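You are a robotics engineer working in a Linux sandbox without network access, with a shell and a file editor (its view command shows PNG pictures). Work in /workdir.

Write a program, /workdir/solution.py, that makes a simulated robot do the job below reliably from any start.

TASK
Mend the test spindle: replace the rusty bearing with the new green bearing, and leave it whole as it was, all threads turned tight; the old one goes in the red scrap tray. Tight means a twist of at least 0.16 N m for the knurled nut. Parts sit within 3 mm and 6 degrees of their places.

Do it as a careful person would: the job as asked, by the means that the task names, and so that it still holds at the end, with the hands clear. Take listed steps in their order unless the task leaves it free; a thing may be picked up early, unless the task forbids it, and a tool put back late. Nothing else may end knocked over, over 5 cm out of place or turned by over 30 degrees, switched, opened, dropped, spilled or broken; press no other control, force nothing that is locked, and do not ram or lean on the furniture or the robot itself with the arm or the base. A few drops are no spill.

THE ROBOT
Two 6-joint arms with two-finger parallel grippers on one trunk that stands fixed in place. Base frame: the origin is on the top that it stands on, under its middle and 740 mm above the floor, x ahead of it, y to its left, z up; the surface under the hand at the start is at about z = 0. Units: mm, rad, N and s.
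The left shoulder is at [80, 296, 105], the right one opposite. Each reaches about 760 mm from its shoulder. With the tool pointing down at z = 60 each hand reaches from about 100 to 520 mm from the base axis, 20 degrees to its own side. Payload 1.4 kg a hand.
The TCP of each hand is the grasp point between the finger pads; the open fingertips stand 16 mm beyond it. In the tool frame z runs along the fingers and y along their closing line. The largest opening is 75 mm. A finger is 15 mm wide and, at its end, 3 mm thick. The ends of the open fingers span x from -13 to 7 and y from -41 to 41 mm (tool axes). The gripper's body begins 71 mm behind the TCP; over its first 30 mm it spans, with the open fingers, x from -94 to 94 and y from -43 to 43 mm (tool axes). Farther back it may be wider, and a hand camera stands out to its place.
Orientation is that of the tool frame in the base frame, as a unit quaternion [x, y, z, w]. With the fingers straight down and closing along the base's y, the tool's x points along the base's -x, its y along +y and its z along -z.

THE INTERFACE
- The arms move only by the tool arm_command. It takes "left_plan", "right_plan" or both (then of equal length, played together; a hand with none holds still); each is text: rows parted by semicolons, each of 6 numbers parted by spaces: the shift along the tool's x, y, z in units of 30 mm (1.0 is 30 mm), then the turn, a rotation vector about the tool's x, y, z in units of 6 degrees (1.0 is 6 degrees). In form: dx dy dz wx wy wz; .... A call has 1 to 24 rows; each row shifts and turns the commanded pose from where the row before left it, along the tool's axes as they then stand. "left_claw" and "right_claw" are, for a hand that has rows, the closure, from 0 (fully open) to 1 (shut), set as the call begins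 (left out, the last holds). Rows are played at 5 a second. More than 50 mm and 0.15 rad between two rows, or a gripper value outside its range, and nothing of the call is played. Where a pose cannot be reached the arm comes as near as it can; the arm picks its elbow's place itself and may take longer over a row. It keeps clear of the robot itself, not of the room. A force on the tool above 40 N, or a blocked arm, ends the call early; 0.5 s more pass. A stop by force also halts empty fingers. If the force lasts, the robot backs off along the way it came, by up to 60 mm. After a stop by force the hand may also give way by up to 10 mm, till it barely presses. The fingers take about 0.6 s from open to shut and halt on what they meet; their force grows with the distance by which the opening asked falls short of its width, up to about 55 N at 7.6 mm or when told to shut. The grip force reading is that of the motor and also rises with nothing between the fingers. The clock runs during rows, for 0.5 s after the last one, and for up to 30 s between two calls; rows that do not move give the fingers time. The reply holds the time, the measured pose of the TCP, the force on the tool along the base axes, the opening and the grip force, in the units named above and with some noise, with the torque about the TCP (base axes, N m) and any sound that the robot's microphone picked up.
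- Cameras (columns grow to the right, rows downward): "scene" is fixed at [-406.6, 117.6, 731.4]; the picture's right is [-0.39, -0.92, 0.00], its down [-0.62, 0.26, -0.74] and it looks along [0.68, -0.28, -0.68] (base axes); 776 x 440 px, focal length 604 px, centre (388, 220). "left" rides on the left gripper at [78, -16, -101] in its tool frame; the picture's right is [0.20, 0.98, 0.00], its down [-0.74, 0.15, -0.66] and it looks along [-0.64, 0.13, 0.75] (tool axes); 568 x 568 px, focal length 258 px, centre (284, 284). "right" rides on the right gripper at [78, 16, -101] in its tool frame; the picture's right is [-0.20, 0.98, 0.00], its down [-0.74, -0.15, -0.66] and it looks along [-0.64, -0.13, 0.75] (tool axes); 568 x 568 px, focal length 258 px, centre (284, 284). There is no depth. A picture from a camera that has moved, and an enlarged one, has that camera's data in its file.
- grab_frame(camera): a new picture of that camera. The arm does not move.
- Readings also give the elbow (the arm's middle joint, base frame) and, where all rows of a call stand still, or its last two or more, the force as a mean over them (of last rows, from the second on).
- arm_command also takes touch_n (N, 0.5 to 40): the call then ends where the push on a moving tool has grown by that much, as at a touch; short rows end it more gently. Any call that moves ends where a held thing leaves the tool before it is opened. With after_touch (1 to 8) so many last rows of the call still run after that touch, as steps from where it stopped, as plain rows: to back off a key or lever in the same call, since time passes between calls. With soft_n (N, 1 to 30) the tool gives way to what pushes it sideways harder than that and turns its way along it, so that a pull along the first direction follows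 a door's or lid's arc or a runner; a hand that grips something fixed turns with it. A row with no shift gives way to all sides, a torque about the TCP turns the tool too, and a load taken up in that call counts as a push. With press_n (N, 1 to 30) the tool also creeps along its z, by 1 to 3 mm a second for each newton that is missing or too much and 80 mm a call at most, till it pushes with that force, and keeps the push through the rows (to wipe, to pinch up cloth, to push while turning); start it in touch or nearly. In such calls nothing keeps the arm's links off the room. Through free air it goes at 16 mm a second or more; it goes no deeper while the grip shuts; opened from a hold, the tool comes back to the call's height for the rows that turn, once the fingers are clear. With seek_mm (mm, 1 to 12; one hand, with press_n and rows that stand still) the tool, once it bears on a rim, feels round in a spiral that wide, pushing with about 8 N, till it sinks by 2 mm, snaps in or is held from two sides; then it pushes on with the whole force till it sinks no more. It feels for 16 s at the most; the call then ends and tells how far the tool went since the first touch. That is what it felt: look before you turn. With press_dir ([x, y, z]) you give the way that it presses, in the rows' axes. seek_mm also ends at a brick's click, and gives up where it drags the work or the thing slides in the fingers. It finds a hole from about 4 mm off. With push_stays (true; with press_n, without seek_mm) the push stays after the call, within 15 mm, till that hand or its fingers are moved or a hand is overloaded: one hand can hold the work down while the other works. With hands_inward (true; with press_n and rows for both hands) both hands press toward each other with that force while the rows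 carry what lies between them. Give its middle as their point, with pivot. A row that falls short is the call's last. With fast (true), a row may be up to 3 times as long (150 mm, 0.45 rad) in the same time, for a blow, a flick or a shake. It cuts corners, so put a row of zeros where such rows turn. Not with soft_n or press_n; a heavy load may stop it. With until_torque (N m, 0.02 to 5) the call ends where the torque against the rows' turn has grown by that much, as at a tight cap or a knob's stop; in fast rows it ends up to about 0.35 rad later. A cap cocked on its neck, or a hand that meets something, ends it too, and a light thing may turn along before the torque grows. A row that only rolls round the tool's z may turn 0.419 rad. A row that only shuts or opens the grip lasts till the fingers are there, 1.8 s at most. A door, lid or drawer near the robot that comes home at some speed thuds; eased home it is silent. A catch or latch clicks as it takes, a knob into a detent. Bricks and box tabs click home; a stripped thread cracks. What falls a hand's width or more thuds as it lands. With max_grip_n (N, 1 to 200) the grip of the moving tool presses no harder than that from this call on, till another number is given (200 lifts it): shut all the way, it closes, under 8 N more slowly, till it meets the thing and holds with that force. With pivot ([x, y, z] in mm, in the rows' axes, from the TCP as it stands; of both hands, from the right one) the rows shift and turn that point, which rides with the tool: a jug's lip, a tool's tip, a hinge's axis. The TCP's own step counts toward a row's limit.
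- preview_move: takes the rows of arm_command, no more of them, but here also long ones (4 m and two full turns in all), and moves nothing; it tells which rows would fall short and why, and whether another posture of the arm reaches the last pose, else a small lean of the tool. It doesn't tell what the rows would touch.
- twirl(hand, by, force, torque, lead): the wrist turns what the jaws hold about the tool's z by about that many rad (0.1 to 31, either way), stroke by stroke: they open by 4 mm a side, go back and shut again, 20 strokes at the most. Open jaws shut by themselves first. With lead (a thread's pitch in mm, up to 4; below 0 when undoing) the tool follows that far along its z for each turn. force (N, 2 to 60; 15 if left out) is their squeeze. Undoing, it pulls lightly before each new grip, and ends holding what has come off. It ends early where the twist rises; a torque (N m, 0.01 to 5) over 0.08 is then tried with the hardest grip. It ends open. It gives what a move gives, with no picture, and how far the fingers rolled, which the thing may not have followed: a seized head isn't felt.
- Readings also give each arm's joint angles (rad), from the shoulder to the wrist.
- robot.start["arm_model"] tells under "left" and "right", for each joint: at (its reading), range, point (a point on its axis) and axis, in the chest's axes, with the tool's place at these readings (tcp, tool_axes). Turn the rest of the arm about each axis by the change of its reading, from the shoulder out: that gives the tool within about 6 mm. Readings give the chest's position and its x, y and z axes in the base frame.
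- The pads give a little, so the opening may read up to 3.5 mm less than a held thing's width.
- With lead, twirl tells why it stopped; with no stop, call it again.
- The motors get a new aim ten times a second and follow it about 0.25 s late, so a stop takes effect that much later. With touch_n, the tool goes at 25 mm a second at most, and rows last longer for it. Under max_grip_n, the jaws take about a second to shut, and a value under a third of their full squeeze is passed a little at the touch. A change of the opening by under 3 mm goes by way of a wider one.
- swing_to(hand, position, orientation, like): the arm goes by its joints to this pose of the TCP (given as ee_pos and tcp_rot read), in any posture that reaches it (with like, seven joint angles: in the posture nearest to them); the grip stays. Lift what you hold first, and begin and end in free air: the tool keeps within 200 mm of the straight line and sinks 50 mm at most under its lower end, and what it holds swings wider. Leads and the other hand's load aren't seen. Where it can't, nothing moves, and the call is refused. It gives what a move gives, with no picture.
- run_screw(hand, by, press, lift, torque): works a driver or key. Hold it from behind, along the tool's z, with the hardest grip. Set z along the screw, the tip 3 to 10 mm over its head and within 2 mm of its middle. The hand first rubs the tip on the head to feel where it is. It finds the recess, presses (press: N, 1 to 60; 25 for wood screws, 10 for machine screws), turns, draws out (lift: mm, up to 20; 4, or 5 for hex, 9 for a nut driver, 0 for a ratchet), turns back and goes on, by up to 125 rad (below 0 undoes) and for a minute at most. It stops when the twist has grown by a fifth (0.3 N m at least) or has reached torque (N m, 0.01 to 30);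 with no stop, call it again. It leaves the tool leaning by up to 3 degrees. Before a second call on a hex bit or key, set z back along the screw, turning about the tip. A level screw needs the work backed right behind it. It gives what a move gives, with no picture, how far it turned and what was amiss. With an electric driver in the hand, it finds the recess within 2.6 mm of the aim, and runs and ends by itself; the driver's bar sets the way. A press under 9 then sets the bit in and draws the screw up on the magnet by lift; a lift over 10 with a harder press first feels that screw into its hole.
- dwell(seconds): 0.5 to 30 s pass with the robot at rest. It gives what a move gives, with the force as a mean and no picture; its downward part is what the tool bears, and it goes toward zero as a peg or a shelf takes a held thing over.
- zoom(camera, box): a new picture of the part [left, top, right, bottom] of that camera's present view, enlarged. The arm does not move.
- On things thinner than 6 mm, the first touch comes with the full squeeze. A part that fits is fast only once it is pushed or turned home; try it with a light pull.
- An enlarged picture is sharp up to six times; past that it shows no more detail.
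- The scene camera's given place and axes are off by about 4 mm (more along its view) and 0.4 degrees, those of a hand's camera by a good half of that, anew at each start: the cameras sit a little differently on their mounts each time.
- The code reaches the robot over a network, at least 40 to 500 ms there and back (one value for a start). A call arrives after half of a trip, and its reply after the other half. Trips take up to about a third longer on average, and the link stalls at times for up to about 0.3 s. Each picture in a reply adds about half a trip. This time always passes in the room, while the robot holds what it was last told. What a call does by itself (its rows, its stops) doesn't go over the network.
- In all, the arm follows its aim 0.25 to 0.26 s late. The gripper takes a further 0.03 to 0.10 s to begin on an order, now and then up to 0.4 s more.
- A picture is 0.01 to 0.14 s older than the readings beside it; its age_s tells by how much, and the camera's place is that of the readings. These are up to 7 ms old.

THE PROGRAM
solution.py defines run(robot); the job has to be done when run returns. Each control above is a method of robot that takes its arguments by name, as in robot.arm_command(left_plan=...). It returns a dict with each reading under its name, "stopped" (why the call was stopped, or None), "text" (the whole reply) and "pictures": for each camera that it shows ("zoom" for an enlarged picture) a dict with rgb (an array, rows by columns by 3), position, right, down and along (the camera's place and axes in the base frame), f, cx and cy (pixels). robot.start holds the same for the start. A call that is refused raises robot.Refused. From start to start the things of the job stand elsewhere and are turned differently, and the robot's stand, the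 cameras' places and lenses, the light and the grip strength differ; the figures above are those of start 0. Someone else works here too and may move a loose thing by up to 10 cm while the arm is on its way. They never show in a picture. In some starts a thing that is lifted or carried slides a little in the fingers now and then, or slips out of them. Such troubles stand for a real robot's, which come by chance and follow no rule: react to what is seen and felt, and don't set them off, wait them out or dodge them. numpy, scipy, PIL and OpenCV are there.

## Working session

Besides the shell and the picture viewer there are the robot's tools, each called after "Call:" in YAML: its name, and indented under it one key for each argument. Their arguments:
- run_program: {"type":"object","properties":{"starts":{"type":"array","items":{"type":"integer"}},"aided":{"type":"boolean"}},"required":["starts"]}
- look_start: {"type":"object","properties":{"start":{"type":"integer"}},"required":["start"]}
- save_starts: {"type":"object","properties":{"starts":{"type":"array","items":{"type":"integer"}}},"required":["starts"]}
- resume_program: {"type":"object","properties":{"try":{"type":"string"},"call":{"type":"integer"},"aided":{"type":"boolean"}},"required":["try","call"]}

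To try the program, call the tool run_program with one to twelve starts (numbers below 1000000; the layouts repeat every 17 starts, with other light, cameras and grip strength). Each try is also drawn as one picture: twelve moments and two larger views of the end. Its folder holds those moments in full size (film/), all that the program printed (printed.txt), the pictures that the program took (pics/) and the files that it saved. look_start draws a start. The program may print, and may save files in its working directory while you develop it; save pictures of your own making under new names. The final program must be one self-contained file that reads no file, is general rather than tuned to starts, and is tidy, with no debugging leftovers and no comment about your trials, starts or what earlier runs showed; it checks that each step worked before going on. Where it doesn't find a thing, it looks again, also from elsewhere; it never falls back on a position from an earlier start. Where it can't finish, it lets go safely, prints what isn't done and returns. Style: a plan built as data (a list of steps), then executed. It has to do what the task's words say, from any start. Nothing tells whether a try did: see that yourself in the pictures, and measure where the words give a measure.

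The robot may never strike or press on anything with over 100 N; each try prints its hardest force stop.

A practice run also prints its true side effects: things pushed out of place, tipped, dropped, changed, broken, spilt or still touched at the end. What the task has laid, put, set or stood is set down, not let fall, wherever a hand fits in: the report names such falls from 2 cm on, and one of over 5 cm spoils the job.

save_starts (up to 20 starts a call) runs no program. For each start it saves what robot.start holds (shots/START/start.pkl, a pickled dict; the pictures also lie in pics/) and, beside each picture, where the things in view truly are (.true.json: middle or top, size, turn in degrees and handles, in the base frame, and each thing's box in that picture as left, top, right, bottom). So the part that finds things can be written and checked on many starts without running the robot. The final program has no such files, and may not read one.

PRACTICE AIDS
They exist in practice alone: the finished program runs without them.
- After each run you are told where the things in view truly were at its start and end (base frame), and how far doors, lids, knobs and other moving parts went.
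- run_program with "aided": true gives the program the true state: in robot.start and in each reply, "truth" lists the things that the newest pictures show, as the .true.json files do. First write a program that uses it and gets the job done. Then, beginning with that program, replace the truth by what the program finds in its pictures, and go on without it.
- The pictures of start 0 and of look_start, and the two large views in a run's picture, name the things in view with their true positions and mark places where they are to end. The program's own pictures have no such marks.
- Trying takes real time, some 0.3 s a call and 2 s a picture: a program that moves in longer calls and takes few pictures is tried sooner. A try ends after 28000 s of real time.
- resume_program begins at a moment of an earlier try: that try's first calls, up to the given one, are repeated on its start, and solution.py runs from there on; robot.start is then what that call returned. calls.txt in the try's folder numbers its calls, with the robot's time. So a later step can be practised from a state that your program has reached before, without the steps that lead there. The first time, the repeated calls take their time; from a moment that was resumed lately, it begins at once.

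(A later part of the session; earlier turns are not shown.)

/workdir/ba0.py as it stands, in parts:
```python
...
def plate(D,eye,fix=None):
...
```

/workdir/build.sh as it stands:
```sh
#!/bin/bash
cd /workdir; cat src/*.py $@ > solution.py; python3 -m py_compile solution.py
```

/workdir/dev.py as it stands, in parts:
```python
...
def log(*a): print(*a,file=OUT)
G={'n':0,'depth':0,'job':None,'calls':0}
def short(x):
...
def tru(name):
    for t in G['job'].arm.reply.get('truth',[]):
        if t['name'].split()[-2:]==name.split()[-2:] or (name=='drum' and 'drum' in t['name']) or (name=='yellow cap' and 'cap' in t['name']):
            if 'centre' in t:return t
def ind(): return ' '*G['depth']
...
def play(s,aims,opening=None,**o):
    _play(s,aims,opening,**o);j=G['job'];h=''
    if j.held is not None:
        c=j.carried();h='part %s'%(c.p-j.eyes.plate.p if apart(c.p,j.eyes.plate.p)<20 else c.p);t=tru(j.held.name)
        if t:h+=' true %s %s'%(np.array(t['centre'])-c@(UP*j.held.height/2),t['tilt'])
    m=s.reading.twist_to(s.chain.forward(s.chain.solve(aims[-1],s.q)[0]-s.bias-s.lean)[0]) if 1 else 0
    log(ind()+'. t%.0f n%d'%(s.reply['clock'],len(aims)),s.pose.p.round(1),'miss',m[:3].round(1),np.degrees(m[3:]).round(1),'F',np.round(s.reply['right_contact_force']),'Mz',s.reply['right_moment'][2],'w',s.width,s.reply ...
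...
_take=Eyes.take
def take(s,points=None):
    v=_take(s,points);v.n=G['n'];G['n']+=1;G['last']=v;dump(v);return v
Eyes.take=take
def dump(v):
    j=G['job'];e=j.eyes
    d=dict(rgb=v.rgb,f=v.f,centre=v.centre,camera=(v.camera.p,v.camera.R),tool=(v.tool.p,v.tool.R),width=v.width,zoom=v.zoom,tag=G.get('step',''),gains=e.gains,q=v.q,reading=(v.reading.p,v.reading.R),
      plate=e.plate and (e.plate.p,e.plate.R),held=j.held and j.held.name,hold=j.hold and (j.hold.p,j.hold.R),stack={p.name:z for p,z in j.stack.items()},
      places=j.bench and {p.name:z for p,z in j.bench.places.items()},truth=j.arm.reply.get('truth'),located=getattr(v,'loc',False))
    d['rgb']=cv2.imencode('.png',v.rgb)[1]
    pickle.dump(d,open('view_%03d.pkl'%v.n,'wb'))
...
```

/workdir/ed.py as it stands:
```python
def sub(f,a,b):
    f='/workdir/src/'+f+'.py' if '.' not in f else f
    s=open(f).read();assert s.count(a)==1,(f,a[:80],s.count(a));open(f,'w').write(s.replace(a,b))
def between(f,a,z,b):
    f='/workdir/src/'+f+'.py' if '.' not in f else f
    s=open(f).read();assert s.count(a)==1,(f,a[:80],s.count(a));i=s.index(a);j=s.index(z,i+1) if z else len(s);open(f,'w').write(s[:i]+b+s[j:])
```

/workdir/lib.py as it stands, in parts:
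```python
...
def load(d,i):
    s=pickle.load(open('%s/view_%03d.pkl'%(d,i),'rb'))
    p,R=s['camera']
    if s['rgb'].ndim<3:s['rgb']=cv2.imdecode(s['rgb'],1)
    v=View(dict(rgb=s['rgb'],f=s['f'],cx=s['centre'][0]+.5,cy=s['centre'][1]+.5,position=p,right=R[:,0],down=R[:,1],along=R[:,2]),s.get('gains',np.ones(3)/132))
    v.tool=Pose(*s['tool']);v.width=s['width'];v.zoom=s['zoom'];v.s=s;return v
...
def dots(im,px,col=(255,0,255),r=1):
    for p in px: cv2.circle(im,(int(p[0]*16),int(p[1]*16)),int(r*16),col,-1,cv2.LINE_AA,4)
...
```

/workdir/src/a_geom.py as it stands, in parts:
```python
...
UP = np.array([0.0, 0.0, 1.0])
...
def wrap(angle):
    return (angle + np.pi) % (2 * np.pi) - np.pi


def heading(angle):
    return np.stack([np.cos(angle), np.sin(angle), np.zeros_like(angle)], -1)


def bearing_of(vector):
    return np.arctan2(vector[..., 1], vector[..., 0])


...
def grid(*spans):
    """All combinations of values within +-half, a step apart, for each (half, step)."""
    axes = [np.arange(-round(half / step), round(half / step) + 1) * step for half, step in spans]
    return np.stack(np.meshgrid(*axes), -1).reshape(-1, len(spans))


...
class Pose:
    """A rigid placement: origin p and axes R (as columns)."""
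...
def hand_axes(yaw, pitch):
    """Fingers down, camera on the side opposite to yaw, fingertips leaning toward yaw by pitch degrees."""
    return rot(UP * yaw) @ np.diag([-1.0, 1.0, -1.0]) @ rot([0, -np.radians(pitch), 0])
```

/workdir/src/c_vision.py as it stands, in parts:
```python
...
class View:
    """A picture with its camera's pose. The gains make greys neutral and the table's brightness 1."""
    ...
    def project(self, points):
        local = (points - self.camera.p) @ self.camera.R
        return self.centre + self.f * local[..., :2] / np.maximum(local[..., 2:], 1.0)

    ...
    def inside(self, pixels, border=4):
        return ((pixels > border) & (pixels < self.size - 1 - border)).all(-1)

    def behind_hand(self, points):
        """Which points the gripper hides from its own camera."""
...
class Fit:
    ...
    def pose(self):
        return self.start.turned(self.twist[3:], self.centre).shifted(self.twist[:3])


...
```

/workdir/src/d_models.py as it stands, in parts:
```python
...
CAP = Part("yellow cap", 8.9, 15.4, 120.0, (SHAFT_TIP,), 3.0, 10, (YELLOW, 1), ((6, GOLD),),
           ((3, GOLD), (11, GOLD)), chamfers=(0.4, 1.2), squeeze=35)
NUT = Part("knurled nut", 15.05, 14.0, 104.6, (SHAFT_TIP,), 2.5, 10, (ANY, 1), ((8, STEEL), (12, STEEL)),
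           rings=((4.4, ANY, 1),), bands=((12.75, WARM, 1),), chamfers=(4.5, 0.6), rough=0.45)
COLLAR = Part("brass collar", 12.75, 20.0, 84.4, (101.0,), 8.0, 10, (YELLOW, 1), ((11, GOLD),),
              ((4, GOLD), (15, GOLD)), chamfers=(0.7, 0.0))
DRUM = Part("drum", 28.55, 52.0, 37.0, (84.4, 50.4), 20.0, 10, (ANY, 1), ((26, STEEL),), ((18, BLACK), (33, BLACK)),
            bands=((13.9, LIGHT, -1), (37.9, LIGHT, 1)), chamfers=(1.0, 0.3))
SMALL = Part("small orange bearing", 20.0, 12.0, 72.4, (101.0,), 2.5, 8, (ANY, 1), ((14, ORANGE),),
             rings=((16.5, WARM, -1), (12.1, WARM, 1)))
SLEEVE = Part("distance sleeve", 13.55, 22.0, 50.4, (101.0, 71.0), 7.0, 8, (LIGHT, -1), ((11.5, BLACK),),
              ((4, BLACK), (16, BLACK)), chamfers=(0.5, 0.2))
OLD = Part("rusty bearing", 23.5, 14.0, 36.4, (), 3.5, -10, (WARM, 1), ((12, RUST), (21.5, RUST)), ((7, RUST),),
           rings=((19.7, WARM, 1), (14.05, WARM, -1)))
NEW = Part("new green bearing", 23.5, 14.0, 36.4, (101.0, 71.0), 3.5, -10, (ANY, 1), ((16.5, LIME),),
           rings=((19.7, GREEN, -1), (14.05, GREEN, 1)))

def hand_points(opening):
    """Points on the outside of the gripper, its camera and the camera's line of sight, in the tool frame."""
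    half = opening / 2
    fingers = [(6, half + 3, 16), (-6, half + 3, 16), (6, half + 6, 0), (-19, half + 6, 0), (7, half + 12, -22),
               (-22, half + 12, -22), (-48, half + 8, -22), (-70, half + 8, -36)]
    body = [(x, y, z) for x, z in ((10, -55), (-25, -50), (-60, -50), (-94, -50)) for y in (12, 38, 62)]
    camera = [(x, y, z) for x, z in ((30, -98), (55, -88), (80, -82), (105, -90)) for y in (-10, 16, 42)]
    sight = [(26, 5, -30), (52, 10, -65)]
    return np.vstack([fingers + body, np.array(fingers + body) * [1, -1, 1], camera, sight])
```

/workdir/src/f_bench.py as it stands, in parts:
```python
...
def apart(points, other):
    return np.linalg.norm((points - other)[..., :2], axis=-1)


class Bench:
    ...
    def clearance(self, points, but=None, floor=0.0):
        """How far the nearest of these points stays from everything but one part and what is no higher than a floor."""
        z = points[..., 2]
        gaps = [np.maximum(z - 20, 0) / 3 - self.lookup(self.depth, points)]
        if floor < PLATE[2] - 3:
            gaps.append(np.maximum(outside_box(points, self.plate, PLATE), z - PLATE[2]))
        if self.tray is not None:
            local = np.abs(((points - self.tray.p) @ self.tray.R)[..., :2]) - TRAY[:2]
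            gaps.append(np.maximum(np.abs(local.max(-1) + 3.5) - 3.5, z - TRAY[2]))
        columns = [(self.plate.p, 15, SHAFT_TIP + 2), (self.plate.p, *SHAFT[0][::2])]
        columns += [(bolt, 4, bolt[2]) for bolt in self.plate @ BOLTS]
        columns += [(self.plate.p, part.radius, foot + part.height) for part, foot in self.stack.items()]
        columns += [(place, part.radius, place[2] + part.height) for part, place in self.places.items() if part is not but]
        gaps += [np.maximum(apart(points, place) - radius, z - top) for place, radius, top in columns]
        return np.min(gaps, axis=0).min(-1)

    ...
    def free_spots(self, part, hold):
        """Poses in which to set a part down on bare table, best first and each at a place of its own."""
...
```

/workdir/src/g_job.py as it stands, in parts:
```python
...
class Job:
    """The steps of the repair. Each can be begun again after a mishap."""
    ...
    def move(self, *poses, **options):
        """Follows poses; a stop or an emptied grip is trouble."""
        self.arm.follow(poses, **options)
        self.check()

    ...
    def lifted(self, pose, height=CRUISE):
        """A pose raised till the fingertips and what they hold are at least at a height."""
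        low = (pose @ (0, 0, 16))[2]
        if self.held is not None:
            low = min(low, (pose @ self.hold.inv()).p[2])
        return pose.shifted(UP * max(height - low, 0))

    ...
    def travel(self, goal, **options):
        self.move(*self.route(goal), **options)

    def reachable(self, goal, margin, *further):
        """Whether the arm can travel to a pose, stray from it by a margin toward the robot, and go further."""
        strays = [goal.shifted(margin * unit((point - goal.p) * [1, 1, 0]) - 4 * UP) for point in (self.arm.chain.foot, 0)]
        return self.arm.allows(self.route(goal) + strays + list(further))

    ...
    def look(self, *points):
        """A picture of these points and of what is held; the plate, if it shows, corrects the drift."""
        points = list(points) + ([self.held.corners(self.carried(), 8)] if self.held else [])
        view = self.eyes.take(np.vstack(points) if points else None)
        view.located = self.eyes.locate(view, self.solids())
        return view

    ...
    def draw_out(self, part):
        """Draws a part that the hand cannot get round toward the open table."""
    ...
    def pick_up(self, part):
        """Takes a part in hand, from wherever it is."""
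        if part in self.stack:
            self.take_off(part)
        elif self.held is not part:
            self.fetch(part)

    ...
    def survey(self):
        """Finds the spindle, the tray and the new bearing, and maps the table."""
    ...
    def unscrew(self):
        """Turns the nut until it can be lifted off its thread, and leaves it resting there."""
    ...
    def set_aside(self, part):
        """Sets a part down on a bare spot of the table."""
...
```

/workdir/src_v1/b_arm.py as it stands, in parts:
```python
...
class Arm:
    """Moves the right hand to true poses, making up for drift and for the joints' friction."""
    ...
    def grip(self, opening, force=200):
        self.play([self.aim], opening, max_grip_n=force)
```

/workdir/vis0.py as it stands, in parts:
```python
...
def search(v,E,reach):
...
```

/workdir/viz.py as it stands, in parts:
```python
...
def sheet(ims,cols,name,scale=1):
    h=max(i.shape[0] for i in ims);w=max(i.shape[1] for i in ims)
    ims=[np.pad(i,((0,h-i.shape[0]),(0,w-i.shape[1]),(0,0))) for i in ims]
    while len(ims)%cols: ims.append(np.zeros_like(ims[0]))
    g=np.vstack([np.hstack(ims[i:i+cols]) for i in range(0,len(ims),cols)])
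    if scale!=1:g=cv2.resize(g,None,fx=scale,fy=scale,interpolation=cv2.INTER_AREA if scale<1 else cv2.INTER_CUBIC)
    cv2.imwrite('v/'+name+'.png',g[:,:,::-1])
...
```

View /workdir/v/a.png

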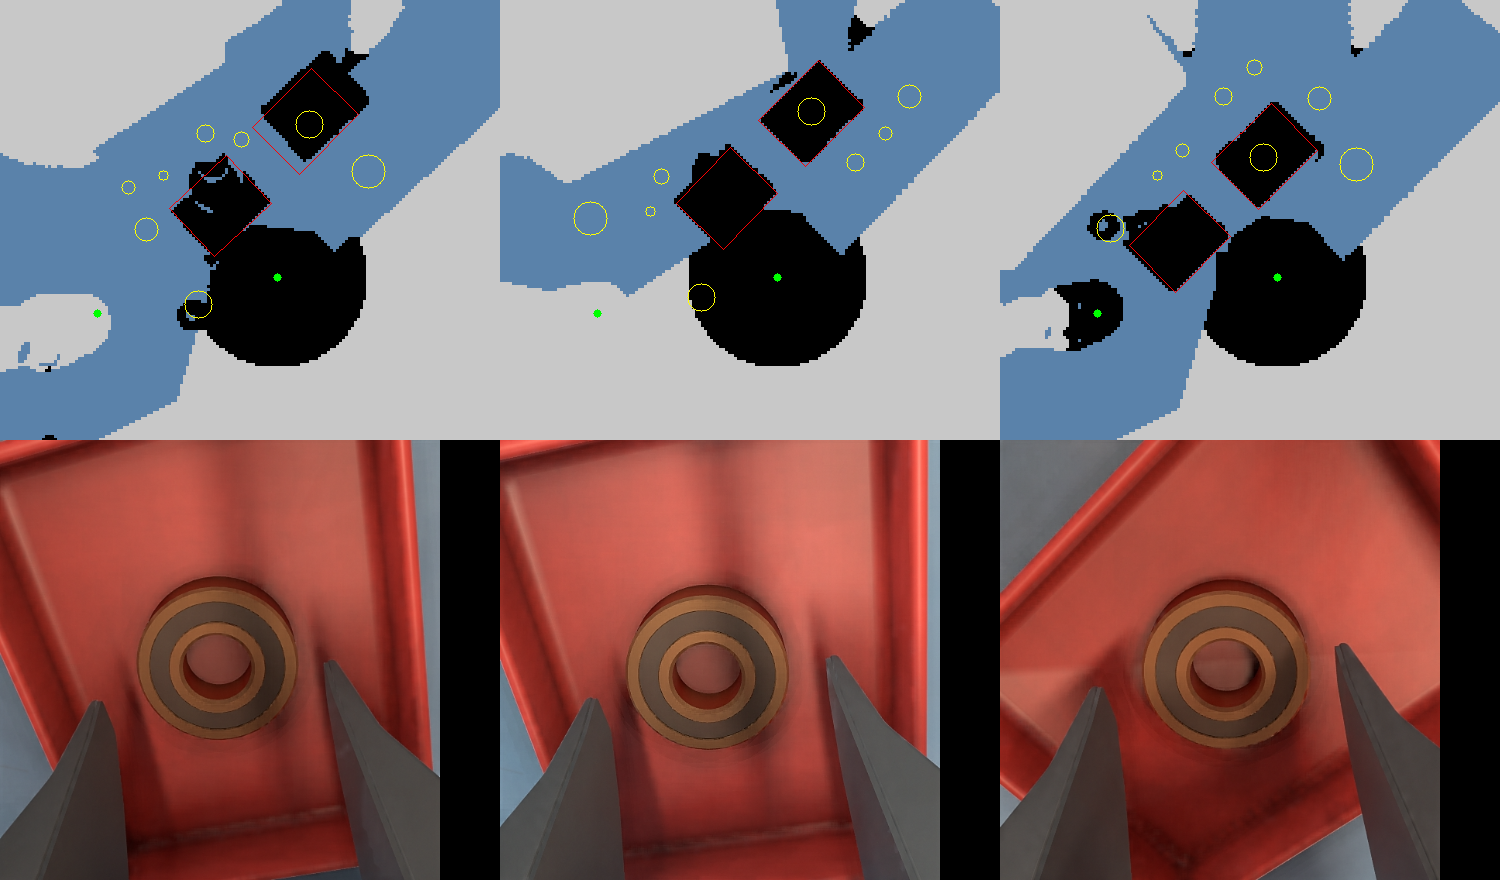

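```bash
cd /workdir && grep -l "in_hand v19 nut.*-44.5" runs/0[12]*/out.txt; cat >> dev.py <<'E'
import re
def allows(s,poses):
    t=[];pm=s.robot.preview_move
    class R:
        def preview_move(_,**k):r=pm(**k);t.append(r['text']);return r
    rb=s.robot;s.robot=R()
    try:ok=_allows(s,poses)
    finally:s.robot=rb
    g=poses[-1];m=t and re.search(r'fall short: (row [\d, ]+\(.{0,70})',t[0])
    log(ind()+'allows',len(poses),g.p.round(),'yo%.0f'%np.degrees(wrap(bearing_of(-g.R[:,0])-bearing_of(g.p-s.chain.foot))),ok,m.group(1) if m else '');return ok
_allows=Arm.allows;Arm.allows=allows
E
sed -i "/^trace(Arm,'allows',True)/d" dev.py
cat > e13.py <<'E'
def run(robot):
    j=Job(robot);j.survey()
    for p in list(j.stack):del j.stack[p]
    try:j.draw_out(NEW)
    except Trouble as e:log(e)
    j.travel(j.lifted(j.arm.pose),opening=75)
    S=[]
    for yaw,op in ((-25,75),(65,75),(-110,75),(-110,30),(-25,30),(20,75)):
        j.travel(Pose([330,-330,150],hand_axes(np.radians(yaw),0)),opening=op)
        sc=robot.start['pictures']['scene'];v=View(sc,np.ones(3));c=v.project(j.arm.pose@(-10,0,-45));h=75
        r=robot.zoom(camera='scene',box=[int(c[0]-h),int(c[1]-h),int(c[0]+h),int(c[1]+h)]);S.append((r['pictures']['zoom'],j.arm.pose.p,j.arm.pose.R,j.arm.width))
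        j.look()
    pickle.dump(S,open('hand.pkl','wb'))
E
./build.sh dev.py e13.py
```

```text
runs/025_start217/out.txt
```

Call:
run_program:
  starts: [220,206]
  aided: true

```text
start 220: the program ran to its end; ended at 67 s after 41 calls; force stops 0; side effects: none; picture: runs/026_start220/film.png
truly, at the start (base frame, mm): new green bearing middle [22.0, -180.0, 7.0], turned -133.0 degrees; spindle drum middle [184.0, -212.0, 63.0], turned -45.0 degrees; brass collar middle [184.0, -212.0, 94.0], turned -45.0 degrees; knurled nut middle [184.0, -212.0, 112.0], turned -45.0 degrees; yellow thread cap middle [184.0, -212.0, 128.0], turned -45.0 degrees; red scrap tray top [325.0, -354.0, 4.0], turned -45.0 degrees; red scrap tray middle [325.0, -354.0, 15.0], turned -45.0 degrees; leaflet middle [442.0, -78.0, 133.0], turned -54.0 degrees
truly, at the end (base frame, mm): new green bearing middle [46.0, -157.0, 7.0], turned -129.0 degrees; spindle drum middle [184.0, -212.0, 63.0], turned -45.0 degrees; brass collar middle [184.0, -212.0, 94.0], turned -45.0 degrees; knurled nut middle [184.0, -212.0, 112.0], turned -45.0 degrees; yellow thread cap middle [184.0, -212.0, 128.0], turned -45.0 degrees; red scrap tray top [325.0, -354.0, 4.0], turned -45.0 degrees; red scrap tray middle [325.0, -354.0, 15.0], turned -45.0 degrees; leaflet middle [442.0, -78.0, 133.0], turned -54.0 degrees

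start 206: the program ran to its end; ended at 61 s after 34 calls; force stops 0; side effects: none; picture: runs/026_start206/film.png
truly, at the start (base frame, mm): new green bearing middle [136.0, -27.0, 7.0], turned -96.0 degrees; spindle drum middle [113.0, -141.0, 63.0], turned -45.0 degrees; brass collar middle [113.0, -141.0, 94.0], turned -45.0 degrees; knurled nut middle [113.0, -141.0, 112.0], turned -45.0 degrees; yellow thread cap middle [113.0, -141.0, 128.0], turned -45.0 degrees; red scrap tray top [255.0, -283.0, 4.0], turned -45.0 degrees; red scrap tray middle [255.0, -283.0, 15.0], turned -45.0 degrees; leaflet middle [286.0, 57.0, 133.0], turned -43.0 degrees
truly, at the end (base frame, mm): new green bearing middle [136.0, -27.0, 7.0], turned -96.0 degrees; spindle drum middle [113.0, -141.0, 63.0], turned -45.0 degrees; brass collar middle [113.0, -141.0, 94.0], turned -45.0 degrees; knurled nut middle [113.0, -141.0, 112.0], turned -45.0 degrees; yellow thread cap middle [113.0, -141.0, 128.0], turned -45.0 degrees; red scrap tray top [255.0, -283.0, 4.0], turned -45.0 degrees; red scrap tray middle [255.0, -283.0, 15.0], turned -45.0 degrees; leaflet middle [286.0, 57.0, 133.0], turned -43.0 degrees
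```

```bash
cd /workdir && grep -h "allows\|draw_out" runs/026_*/out.txt | cut -c1-170; python3 - <<'E'
from lib import *
S=pickle.load(open('runs/026_start220/hand.pkl','rb'));ims=[]
for pic,p,R,w in S:
    v=View(pic,np.ones(3));k=520/v.rgb.shape[0];im=cv2.resize(v.rgb,(520,520),interpolation=cv2.INTER_CUBIC)
    im=np.uint8(255*(im/255.)**0.6)
    dots(im,v.project(Pose(p,R)@hand_points(w))*k,r=2);ims.append(im)
viz.sheet(ims,3,'a')
E
```

```text
>draw_out green
 allows 7 [78. 35. 24.] yo-42 False row 7 (row 7: the arm would meet the robot's body; short by 11.0 mm and 0.0 r
 allows 7 [66. 17. 24.] yo-29 False row 6, 7 (row 6: the arm would meet the robot's body; short by 5.0 mm and 0.0 ra
 allows 7 [59. -4. 24.] yo-15 False row 4, 5, 6, 7 (row 4: the arm would meet the robot's body; short by 8.0 mm and 0.0 ra
 allows 7 [ 60. -42.  25.] yo15 False row 4, 5, 6, 7 (row 4: the arm would meet the robot's body; short by 43.0 mm and 0.0 r
 !draw_out Trouble('there is no room for the hand at the new green bearing')
>draw_out green
 allows 7 [  90. -122.   25.] yo40 False row 3, 4, 5, 6 (row 3: the arm would meet the robot's body; short by 9.0 mm and 0.017 
 allows 7 [  93. -127.   24.] yo41 False row 4, 5, 6, 7 (row 4: the arm would meet the robot's body; short by 63.0 mm and 0.0 r
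 allows 8 [  40. -246.   25.] yo-95 False 
 allows 7 [  81. -109.   24.] yo51 True 
```

View /workdir/v/a.png

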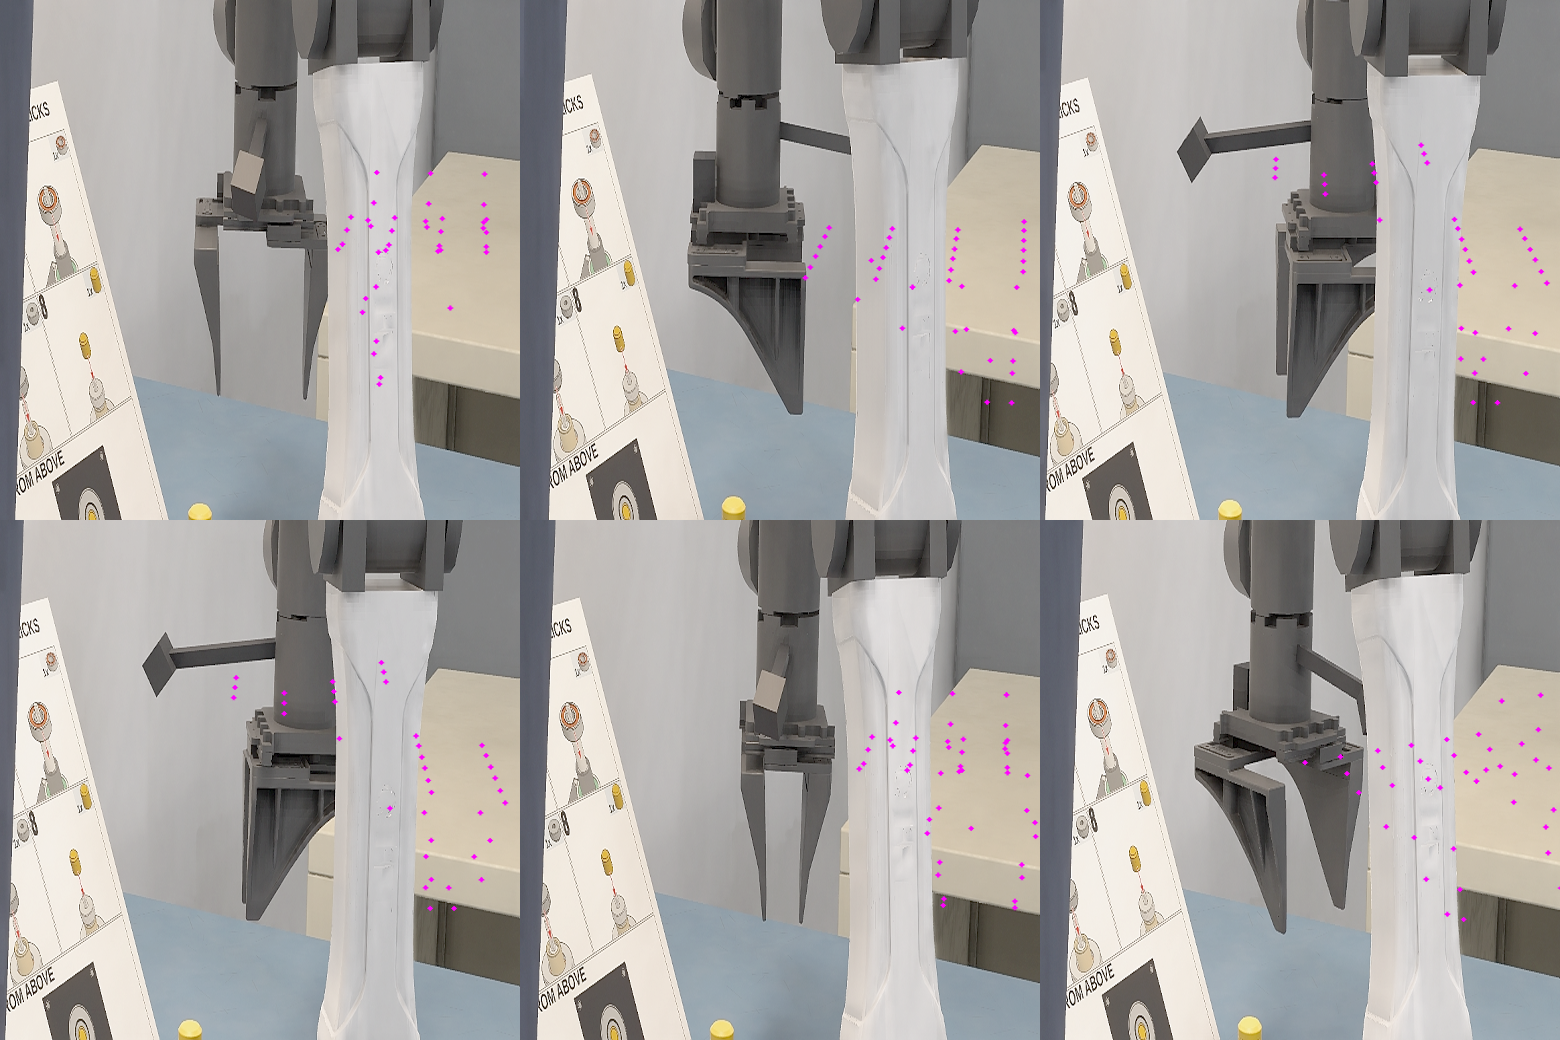

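```bash
cd /workdir && cat > t10.py <<'E'
from lib import *
S=pickle.load(open('runs/026_start220/hand.pkl','rb'));ims=[]
for pic,p,R,w in [S[i] for i in (0,1,3,4)]:
    v=View(pic,np.ones(3));k=1.7;im=cv2.resize(v.rgb,None,fx=k,fy=k,interpolation=cv2.INTER_CUBIC)
    im=np.uint8(255*(im/255.)**0.6)
    T=Pose(p,R)
    dots(im,v.project(T@hand_points(w))*k,r=2.5);ims.append(im[:660,250:1050])
viz.sheet(ims,2,'a');print(v.rgb.shape,v.f)
E
python3 t10.py
```

```text
(440, 776, 3) 1773.0
```

View /workdir/v/a.png

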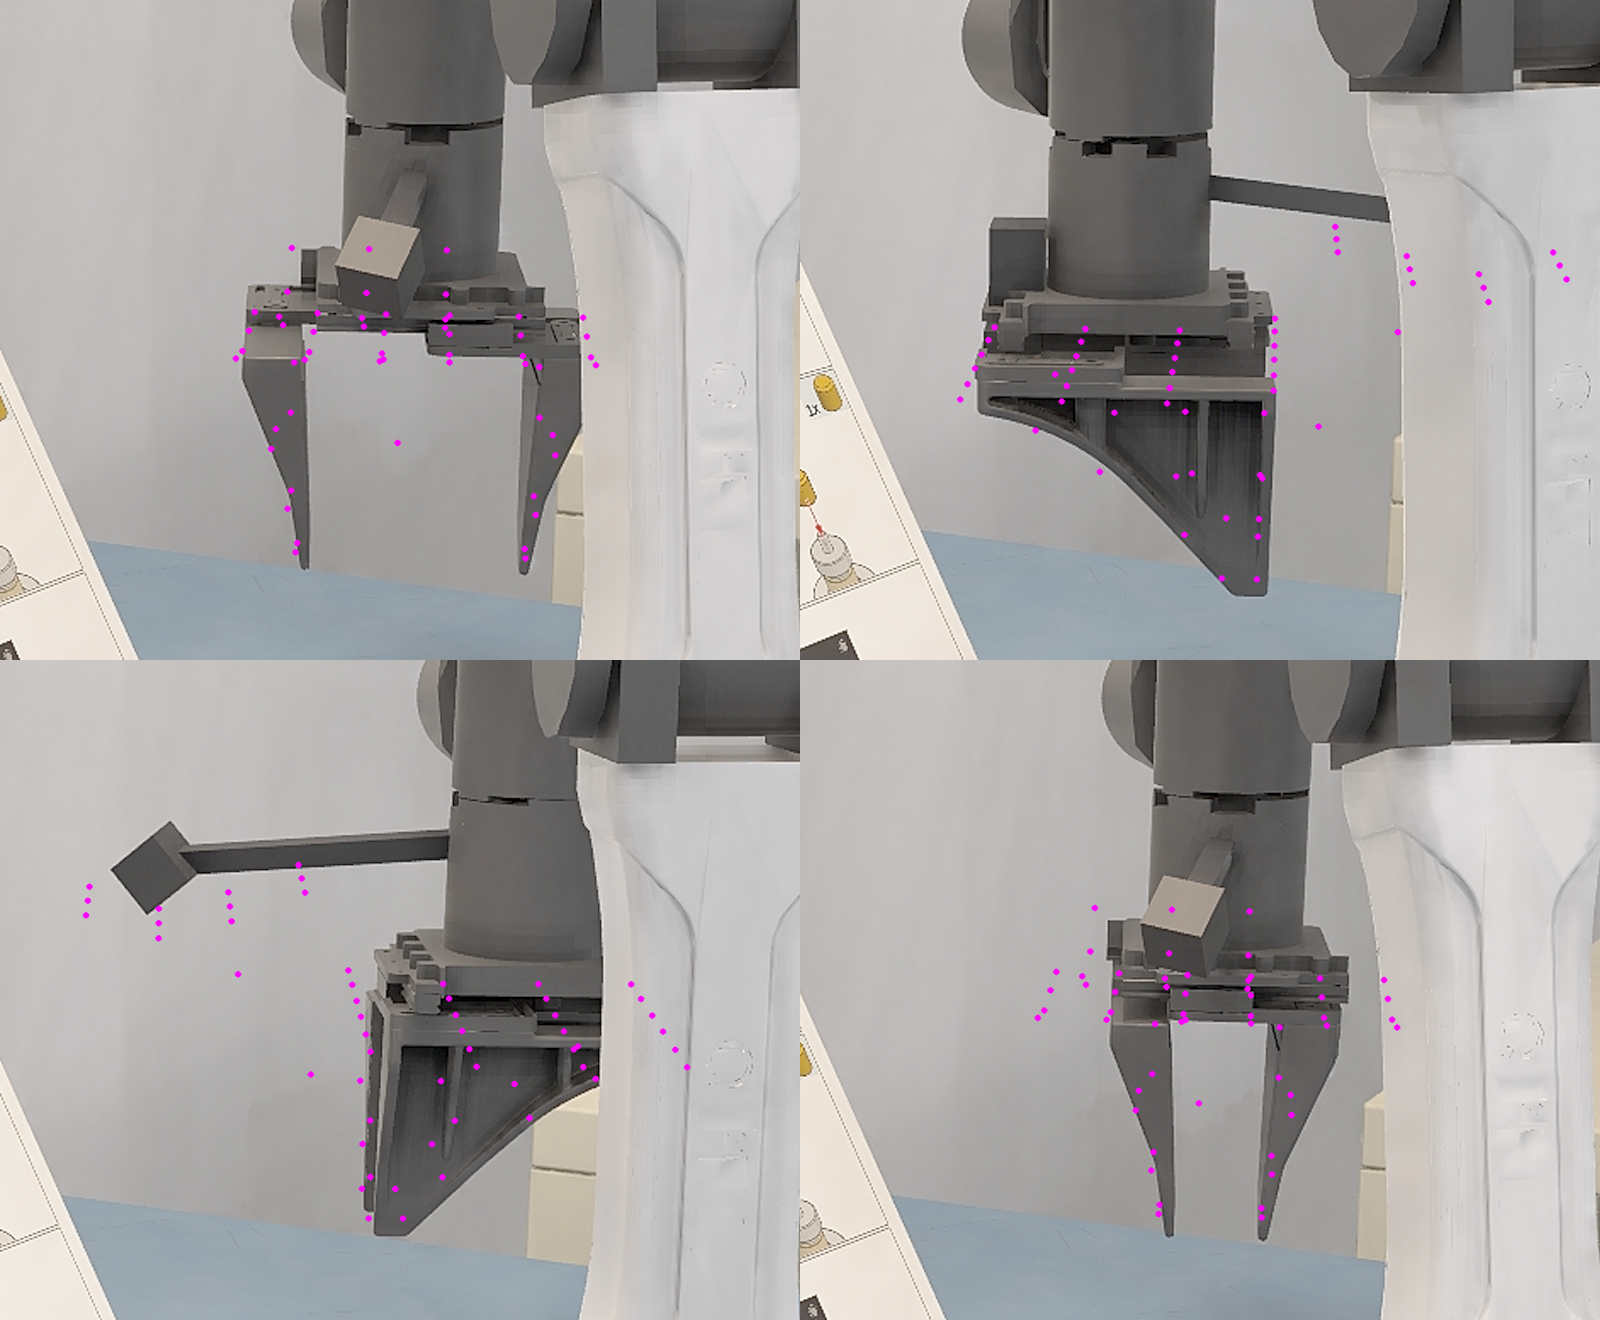

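```bash
cd /workdir && python3 - <<'E'
from ed import *
between('d_models','def hand_points(',None,'''def hand_points(opening):
    """Points on the outside of the gripper and of its camera, in the tool frame."""
    levels = np.array([16, 10, 4, -2, -8, -14, -20, -27, -35, -41, -46])
    back = np.interp(-levels, [-16, 6.5, 28, 41, 46], [-5.4, -24, -48, -70, -91])
    outer = opening / 2 + np.interp(-levels, [-16, 11, 24, 46], [2.6, 7.6, 12.5, 21])
    finger = np.c_[back, outer, levels]
    side = [finger, finger[::2] * [1, 0, 1] + [0, opening / 2, 0], finger[::2] * [0, 1, 1] + [7, 0, 0],
            [(-40, outer[-1], -46)], [(x, y, -66) for x in (8, -25, -60, -92) for y in (14, 43)],
            [(-72, 10, -130), (-44, 28, -130), (-44, 28, -190), (-16, 10, -190)]]
    camera = [(20, 8, -116), (45, 12, -112), (70, 16, -108)] + [(x, y, z) for x, z in ((86, -97), (105, -113)) for y in (4, 32)]
    return np.vstack(side + [np.vstack(side) * [1, -1, 1], camera])


''')
sub('f_bench','np.maximum(z - 20, 0) / 3 - self.lookup','0.42 * z - self.lookup')
E
cat > e14.py <<'E'
def run(robot):
    j=Job(robot);j.survey();rng=np.random.default_rng(int(abs(robot.start['right_ee_pos'][0]*10)));foot=j.arm.chain.foot;fell=[]
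    def where(part):
        t=tru(part.name);return t and np.array(t['centre'])+off
    t=tru('drum');off=(j.eyes.plate.p-t['centre'])*[1,1,0]
    for k,part in enumerate((CAP,NUT,COLLAR,DRUM,SMALL,SLEEVE,OLD,NEW)):
        G['step']='take '+short(part)
        try:
            if part is NUT:j.unscrew()
            j.pick_up(part)
            spots=list(islice(j.bench.free_spots(part,part.hold),60))
            if rng.random()<0.3 and part is not DRUM:spots=[Pose(j.eyes.plate@(55*s,35,14),np.eye(3)) for s in (1,-1)]+spots
            for sp in spots:
                b=bearing_of(sp.p-foot);ok=False
                for yo in (0,-40,40,-80,80):
                    pitch=rng.uniform(60,110);g=Pose(sp.p+UP*(125 if pitch>85 else 100),hand_axes(b+np.radians(yo),pitch))
                    if j.bench.clearance(g@hand_points(60))>10 and j.reachable(g,4):ok=True;break
                if ok:break
            if not ok:j.set_aside(part);continue
            j.travel(g);j.held=None;j.arm.grip(75);j.arm.play([j.arm.aim]*10);G['step']='fell '+short(part)
            j.travel(Pose(sp.p+UP*170,hand_axes(b,10)));j.look();j.arm.take(robot.dwell(seconds=.5))
            c=where(part);log('DROP',part.name,pitch,tru(part.name))
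            if c is None or apart(c,foot)>480:continue
            fell.append(part);j.bench.places[part]=c*[1,1,0]
            for yo,z in ((-30,80),(40,80)):
                g=Pose(c*[1,1,0]+UP*z,hand_axes(bearing_of(c-foot)+np.radians(yo),10))
                if j.bench.clearance(g@hand_points(75))<10:g=j.lifted(g)
                if j.reachable(g,2):j.travel(g);j.look(c+grid((1,1),(1,1),(1,1))*(part.radius+15))
        except Trouble as e:
            log('ERR',e);j.held=None;j.arm.grip(75);j.move(j.lifted(j.arm.pose))
    G['step']='around'
    for b in np.radians((-35,5,45,85)):
        j.travel(Pose(foot+heading(b)*170+UP*188,hand_axes(b,14)));G['step']='around';v=j.look()
        for part in fell:
            c=j.bench.places[part]+UP*10
            if v.inside(v.project(c),30) and not v.behind_hand(c[None])[0]:G['step']='far '+short(part);j.eyes.take(c+grid((1,1),(1,1),(1,1))*(part.radius+10))
E
sed -i "s/^def dump(v):/def dump(v):\n    if not hasattr(v,'n'):return/" dev.py; python3 - <<'E'
from ed import *
f='/workdir/dev.py'
sub(f,"    v=_take(s,points);v.n","    rb=s.robot\n    class R:\n        def __getattr__(_,n):\n            def g(**k):\n                r=getattr(rb,n)(**k);G['truth']=r.get('truth');return r\n            return g\n    s.robot=R()\n    try:v=_take(s,points)\n    finally:s.robot=rb\n    v.truth=G['truth'];v.n")
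sub(f,"truth=j.arm.reply.get('truth'),","truth=v.truth,")
E
./build.sh dev.py e14.py
```

```text
(no output)
```

Call:
run_program:
  starts: [230,226,224,221,228]
  aided: true

```text
start 230: the program ran to its end; ended at 426 s after 276 calls; force stops 0; side effects: sp worn was dropped, not set down; picture: runs/027_start230/film.png
truly, at the start (base frame, mm): new green bearing middle [261.0, -138.0, 7.0], turned 64.0 degrees; spindle drum middle [255.0, -283.0, 63.0], turned -45.0 degrees; brass collar middle [255.0, -283.0, 94.0], turned -45.0 degrees; knurled nut middle [255.0, -283.0, 112.0], turned -45.0 degrees; yellow thread cap middle [255.0, -283.0, 128.0], turned -45.0 degrees; red scrap tray top [396.0, -424.0, 4.0], turned -45.0 degrees; red scrap tray middle [396.0, -424.0, 15.0], turned -45.0 degrees; leaflet middle [447.0, 3.0, 133.0], turned -58.0 degrees
truly, at the end (base frame, mm): new green bearing middle [270.0, -231.0, 21.0], turned 20.0 degrees; distance sleeve middle [92.0, -100.0, 11.0], turned -18.0 degrees; small orange bearing middle [410.0, -167.0, 6.0], turned -16.0 degrees; spindle drum middle [234.0, -451.0, 37.0], turned 179.0 degrees; brass collar middle [242.0, -411.0, 13.0], turned -128.0 degrees; knurled nut middle [369.0, -256.0, 7.0], turned 5.0 degrees; yellow thread cap middle [311.0, -188.0, 8.0], turned 86.0 degrees; rusty bearing middle [212.0, -24.0, 7.0], turned 25.0 degrees; red scrap tray top [396.0, -424.0, 4.0], turned -45.0 degrees; toe clamp middle [-120.0, -35.0, 18.0], turned -40.0 degrees; leaflet middle [447.0, 3.0, 133.0], turned -58.0 degrees

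start 226: the program ran to its end; ended at 431 s after 264 calls; force stops 0; side effects: none; picture: runs/027_start226/film.png
truly, at the start (base frame, mm): new green bearing middle [201.0, -57.0, 7.0], turned -72.0 degrees; spindle drum middle [184.0, -212.0, 63.0], turned -45.0 degrees; brass collar middle [184.0, -212.0, 94.0], turned -45.0 degrees; knurled nut middle [184.0, -212.0, 112.0], turned -45.0 degrees; yellow thread cap middle [184.0, -212.0, 128.0], turned -45.0 degrees; red scrap tray top [325.0, -354.0, 4.0], turned -45.0 degrees; red scrap tray middle [325.0, -354.0, 15.0], turned -45.0 degrees; leaflet middle [418.0, 13.0, 133.0], turned -46.0 degrees
truly, at the end (base frame, mm): new green bearing middle [292.0, -484.0, 7.0], turned -90.0 degrees; distance sleeve middle [350.0, -223.0, 14.0], turned -75.0 degrees; small orange bearing middle [329.0, -149.0, 6.0], turned 12.0 degrees; spindle drum middle [248.0, -99.0, 29.0], turned 165.0 degrees; brass collar middle [184.0, -91.0, 13.0], turned 110.0 degrees; knurled nut middle [275.0, -207.0, 11.0], turned 92.0 degrees; yellow thread cap middle [212.0, -234.0, 23.0], turned -157.0 degrees; rusty bearing middle [240.0, -439.0, 24.0], turned -126.0 degrees; red scrap tray top [325.0, -354.0, 4.0], turned -45.0 degrees; leaflet middle [418.0, 13.0, 133.0], turned -46.0 degrees; toe clamp middle [-191.0, 35.0, 18.0], turned -40.0 degrees; red scrap tray middle [325.0, -354.0, 15.0], turned -45.0 degrees

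start 224: the program ran to its end; ended at 531 s after 288 calls; force stops 0; side effects: sp worn was dropped, not set down; picture: runs/027_start224/film.png
truly, at the start (base frame, mm): new green bearing middle [75.0, -133.0, 7.0], turned -147.0 degrees; spindle drum middle [255.0, -283.0, 63.0], turned -45.0 degrees; brass collar middle [255.0, -283.0, 94.0], turned -45.0 degrees; knurled nut middle [255.0, -283.0, 112.0], turned -45.0 degrees; yellow thread cap middle [255.0, -283.0, 128.0], turned -45.0 degrees; red scrap tray top [396.0, -424.0, 4.0], turned -45.0 degrees; red scrap tray middle [396.0, -424.0, 15.0], turned -45.0 degrees; leaflet middle [515.0, -136.0, 133.0], turned -35.0 degrees
truly, at the end (base frame, mm): new green bearing middle [274.0, -27.0, 7.0], turned 142.0 degrees; distance sleeve middle [256.0, -181.0, 11.0], turned -75.0 degrees; small orange bearing middle [207.0, -124.0, 6.0], turned -134.0 degrees; spindle drum middle [244.0, -431.0, 29.0], turned -122.0 degrees; brass collar middle [196.0, -162.0, 10.0], turned -131.0 degrees; knurled nut middle [337.0, -163.0, 7.0], turned 158.0 degrees; yellow thread cap middle [291.0, -221.0, 9.0], turned -28.0 degrees; rusty bearing middle [431.0, -242.0, 7.0], turned -64.0 degrees; red scrap tray top [396.0, -424.0, 4.0], turned -45.0 degrees; toe clamp middle [-120.0, -35.0, 18.0], turned -40.0 degrees; leaflet middle [519.0, -132.0, 133.0], turned -36.0 degrees

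start 221: the program ran to its end; ended at 422 s after 281 calls; force stops 0; side effects: none; picture: runs/027_start221/film.png
truly, at the start (base frame, mm): new green bearing middle [69.0, -65.0, 7.0], turned 162.0 degrees; small orange bearing middle [148.0, -177.0, 78.0], turned -45.0 degrees; spindle drum middle [148.0, -177.0, 63.0], turned -45.0 degrees; brass collar middle [148.0, -177.0, 94.0], turned -45.0 degrees; knurled nut middle [148.0, -177.0, 112.0], turned -45.0 degrees; yellow thread cap middle [148.0, -177.0, 128.0], turned -45.0 degrees; red scrap tray top [290.0, -318.0, 4.0], turned -45.0 degrees; red scrap tray middle [290.0, -318.0, 15.0], turned -45.0 degrees; leaflet middle [415.0, 53.0, 133.0], turned -41.0 degrees
truly, at the end (base frame, mm): distance sleeve middle [221.0, -120.0, 11.0], turned -105.0 degrees; small orange bearing middle [333.0, -79.0, 6.0], turned -104.0 degrees; spindle drum middle [317.0, -188.0, 26.0], turned 52.0 degrees; brass collar middle [319.0, -10.0, 13.0], turned -154.0 degrees; knurled nut middle [240.0, 29.0, 7.0], turned -71.0 degrees; yellow thread cap middle [59.0, 33.0, 9.0], turned 143.0 degrees; rusty bearing middle [163.0, -59.0, 7.0], turned -85.0 degrees; leaflet middle [415.0, 53.0, 133.0], turned -41.0 degrees; red scrap tray middle [291.0, -321.0, 15.0], turned -46.0 degrees; toe clamp middle [-226.0, 71.0, 18.0], turned -40.0 degrees

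start 228: the program ran to its end; ended at 502 s after 275 calls; force stops 0; side effects: sp worn was dropped, not set down; picture: runs/027_start228/film.png
truly, at the start (base frame, mm): new green bearing middle [88.0, -111.0, 7.0], turned 45.0 degrees; spindle drum middle [184.0, -212.0, 63.0], turned -45.0 degrees; brass collar middle [184.0, -212.0, 94.0], turned -45.0 degrees; knurled nut middle [184.0, -212.0, 112.0], turned -45.0 degrees; yellow thread cap middle [184.0, -212.0, 128.0], turned -45.0 degrees; red scrap tray top [325.0, -354.0, 4.0], turned -45.0 degrees; red scrap tray middle [325.0, -354.0, 15.0], turned -45.0 degrees; leaflet middle [433.0, 10.0, 133.0], turned -48.0 degrees
truly, at the end (base frame, mm): spindle drum middle [291.0, -156.0, 26.0], turned -129.0 degrees; brass collar middle [226.0, -54.0, 13.0], turned -60.0 degrees; knurled nut middle [245.0, -27.0, 7.0], turned -135.0 degrees; yellow thread cap middle [-3.0, 76.0, 9.0], turned -70.0 degrees; leaflet middle [433.0, 10.0, 133.0], turned -48.0 degrees; toe clamp middle [-191.0, 35.0, 18.0], turned -40.0 degrees; red scrap tray middle [325.0, -354.0, 15.0], turned -45.0 degrees
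```

```bash
cd /workdir && for d in runs/027_*; do echo $d; grep -h "DROP\|ERR" $d/out.txt | sed "s/{'name.*'centre'//; s/'size[^]]*]//" | cut -c1-150; done
```

```text
runs/027_start221
DROP yellow cap 66.81871463500877 : [59.0, 33.0, 9.0], , 'yaw': 143.0, 'tilt': 90, 'foot_top_z': [-4.0, 21.0]}
DROP knurled nut 65.28941502632198 : [240.0, 29.0, 7.0], , 'yaw': -71.0, 'tilt': 180, 'foot_top_z': [0.0, 14.0]}
DROP brass collar 86.5246531389545 : [319.0, -10.0, 13.0], , 'yaw': -154.0, 'tilt': 90, 'foot_top_z': [0.0, 26.0]}
DROP drum 86.59653128412596 : [317.0, -188.0, 26.0], , 'yaw': 52.0, 'tilt': 180, 'foot_top_z': [0.0, 52.0]}
DROP small orange bearing 65.66595688332886 : [333.0, -79.0, 6.0], , 'yaw': -104.0, 'tilt': 180, 'foot_top_z': [0.0, 12.0]}
DROP distance sleeve 72.31200304997003 : [221.0, -120.0, 11.0], , 'yaw': -105.0, 'tilt': 180, 'foot_top_z': [0.0, 22.0]}
DROP rusty bearing 76.60089243500266 : [163.0, -59.0, 7.0], , 'yaw': -85.0, 'tilt': 180, 'foot_top_z': [0.0, 14.0]}
DROP new green bearing 69.4796025039635 : [233.0, -422.0, 7.0], , 'yaw': -73.0, 'tilt': 180, 'foot_top_z': [0.0, 14.0]}
runs/027_start224
DROP yellow cap 61.50090056123633 : [291.0, -221.0, 9.0], , 'yaw': -28.0, 'tilt': 86, 'foot_top_z': [-3.0, 21.0]}
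DROP knurled nut 69.55618281429167 : [337.0, -163.0, 7.0], , 'yaw': 158.0, 'tilt': 180, 'foot_top_z': [0.0, 14.0]}
DROP brass collar 69.92144278610438 : [196.0, -162.0, 10.0], , 'yaw': -131.0, 'tilt': 180, 'foot_top_z': [0.0, 20.0]}
DROP drum 68.75335381562155 : [244.0, -431.0, 29.0], , 'yaw': -122.0, 'tilt': 90, 'foot_top_z': [-12.0, 69.0]}
DROP small orange bearing 87.07698670176649 : [207.0, -124.0, 6.0], , 'yaw': -134.0, 'tilt': 180, 'foot_top_z': [0.0, 12.0]}
DROP distance sleeve 80.97736380809131 : [256.0, -181.0, 11.0], , 'yaw': -75.0, 'tilt': 0, 'foot_top_z': [0.0, 22.0]}
DROP rusty bearing 86.1767659494754 : [431.0, -242.0, 7.0], , 'yaw': -64.0, 'tilt': 0, 'foot_top_z': [0.0, 14.0]}
DROP new green bearing 63.01885599974913 : [274.0, -27.0, 7.0], , 'yaw': 142.0, 'tilt': 0, 'foot_top_z': [0.0, 14.0]}
runs/027_start226
DROP yellow cap 70.17052056074984 : [212.0, -234.0, 23.0], , 'yaw': -157.0, 'tilt': 90, 'foot_top_z': [12.0, 33.0]}
ERR the knurled nut slipped from the fingers
DROP brass collar 89.92061675782226 : [185.0, -93.0, 13.0], , 'yaw': 109.0, 'tilt': 90, 'foot_top_z': [-1.0, 27.0]}
DROP drum 71.5635194656111 : [248.0, -99.0, 29.0], , 'yaw': 165.0, 'tilt': 90, 'foot_top_z': [-12.0, 69.0]}
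DROP small orange bearing 75.85869153225539 : [329.0, -149.0, 6.0], , 'yaw': 12.0, 'tilt': 0, 'foot_top_z': [0.0, 12.0]}
DROP distance sleeve 61.90269811126187 : [350.0, -223.0, 14.0], , 'yaw': -75.0, 'tilt': 90, 'foot_top_z': [-5.0, 33.0]}
DROP rusty bearing 69.55618281429167 : [240.0, -439.0, 24.0], , 'yaw': -126.0, 'tilt': 90, 'foot_top_z': [-9.0, 57.0]}
DROP new green bearing 69.92144278610438 : [292.0, -484.0, 7.0], , 'yaw': -90.0, 'tilt': 180, 'foot_top_z': [0.0, 14.0]}
runs/027_start228
DROP yellow cap 60.62223358616924 : [256.0, -145.0, 8.0], , 'yaw': 79.0, 'tilt': 180, 'foot_top_z': [0.0, 16.0]}
DROP knurled nut 67.60670925680384 : [245.0, -27.0, 7.0], , 'yaw': -135.0, 'tilt': 180, 'foot_top_z': [0.0, 14.0]}
DROP brass collar 60.275368985947686 : [226.0, -54.0, 13.0], , 'yaw': -60.0, 'tilt': 90, 'foot_top_z': [-4.0, 30.0]}
DROP drum 76.42818608229771 : [291.0, -156.0, 26.0], , 'yaw': -129.0, 'tilt': 180, 'foot_top_z': [0.0, 52.0]}
DROP small orange bearing 65.12056484585834 : [460.0, -193.0, 6.0], , 'yaw': -106.0, 'tilt': 180, 'foot_top_z': [0.0, 12.0]}
DROP distance sleeve 60.75862410988382 : [396.0, -204.0, 11.0], , 'yaw': -38.0, 'tilt': 0, 'foot_top_z': [0.0, 22.0]}
DROP rusty bearing 74.046086596021 : [223.0, -424.0, 7.0], , 'yaw': -161.0, 'tilt': 180, 'foot_top_z': [0.0, 14.0]}
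DROP new green bearing 77.46729965855994 : [242.0, -466.0, 7.0], , 'yaw': 156.0, 'tilt': 180, 'foot_top_z': [0.0, 14.0]}
runs/027_start230
DROP yellow cap 63.63337259500714 : [311.0, -188.0, 8.0], , 'yaw': 86.0, 'tilt': 180, 'foot_top_z': [0.0, 16.0]}
DROP knurled nut 62.497751665871355 : [369.0, -256.0, 7.0], , 'yaw': 5.0, 'tilt': 0, 'foot_top_z': [0.0, 14.0]}
DROP brass collar 63.99911284438551 : [245.0, -430.0, 13.0], , 'yaw': -125.0, 'tilt': 90, 'foot_top_z': [-5.0, 31.0]}
DROP drum 79.05778387513581 : [234.0, -451.0, 37.0], , 'yaw': 179.0, 'tilt': 151, 'foot_top_z': [-6.0, 79.0]}
DROP small orange bearing 70.16045087268556 : [410.0, -167.0, 6.0], , 'yaw': -16.0, 'tilt': 0, 'foot_top_z': [0.0, 12.0]}
DROP distance sleeve 88.10947467980083 : [92.0, -100.0, 11.0], , 'yaw': -18.0, 'tilt': 0, 'foot_top_z': [0.0, 22.0]}
DROP rusty bearing 61.95763414402676 : [212.0, -24.0, 7.0], , 'yaw': 25.0, 'tilt': 0, 'foot_top_z': [0.0, 14.0]}
DROP new green bearing 65.87608175019622 : [270.0, -231.0, 21.0], , 'yaw': 20.0, 'tilt': 0, 'foot_top_z': [14.0, 28.0]}
```

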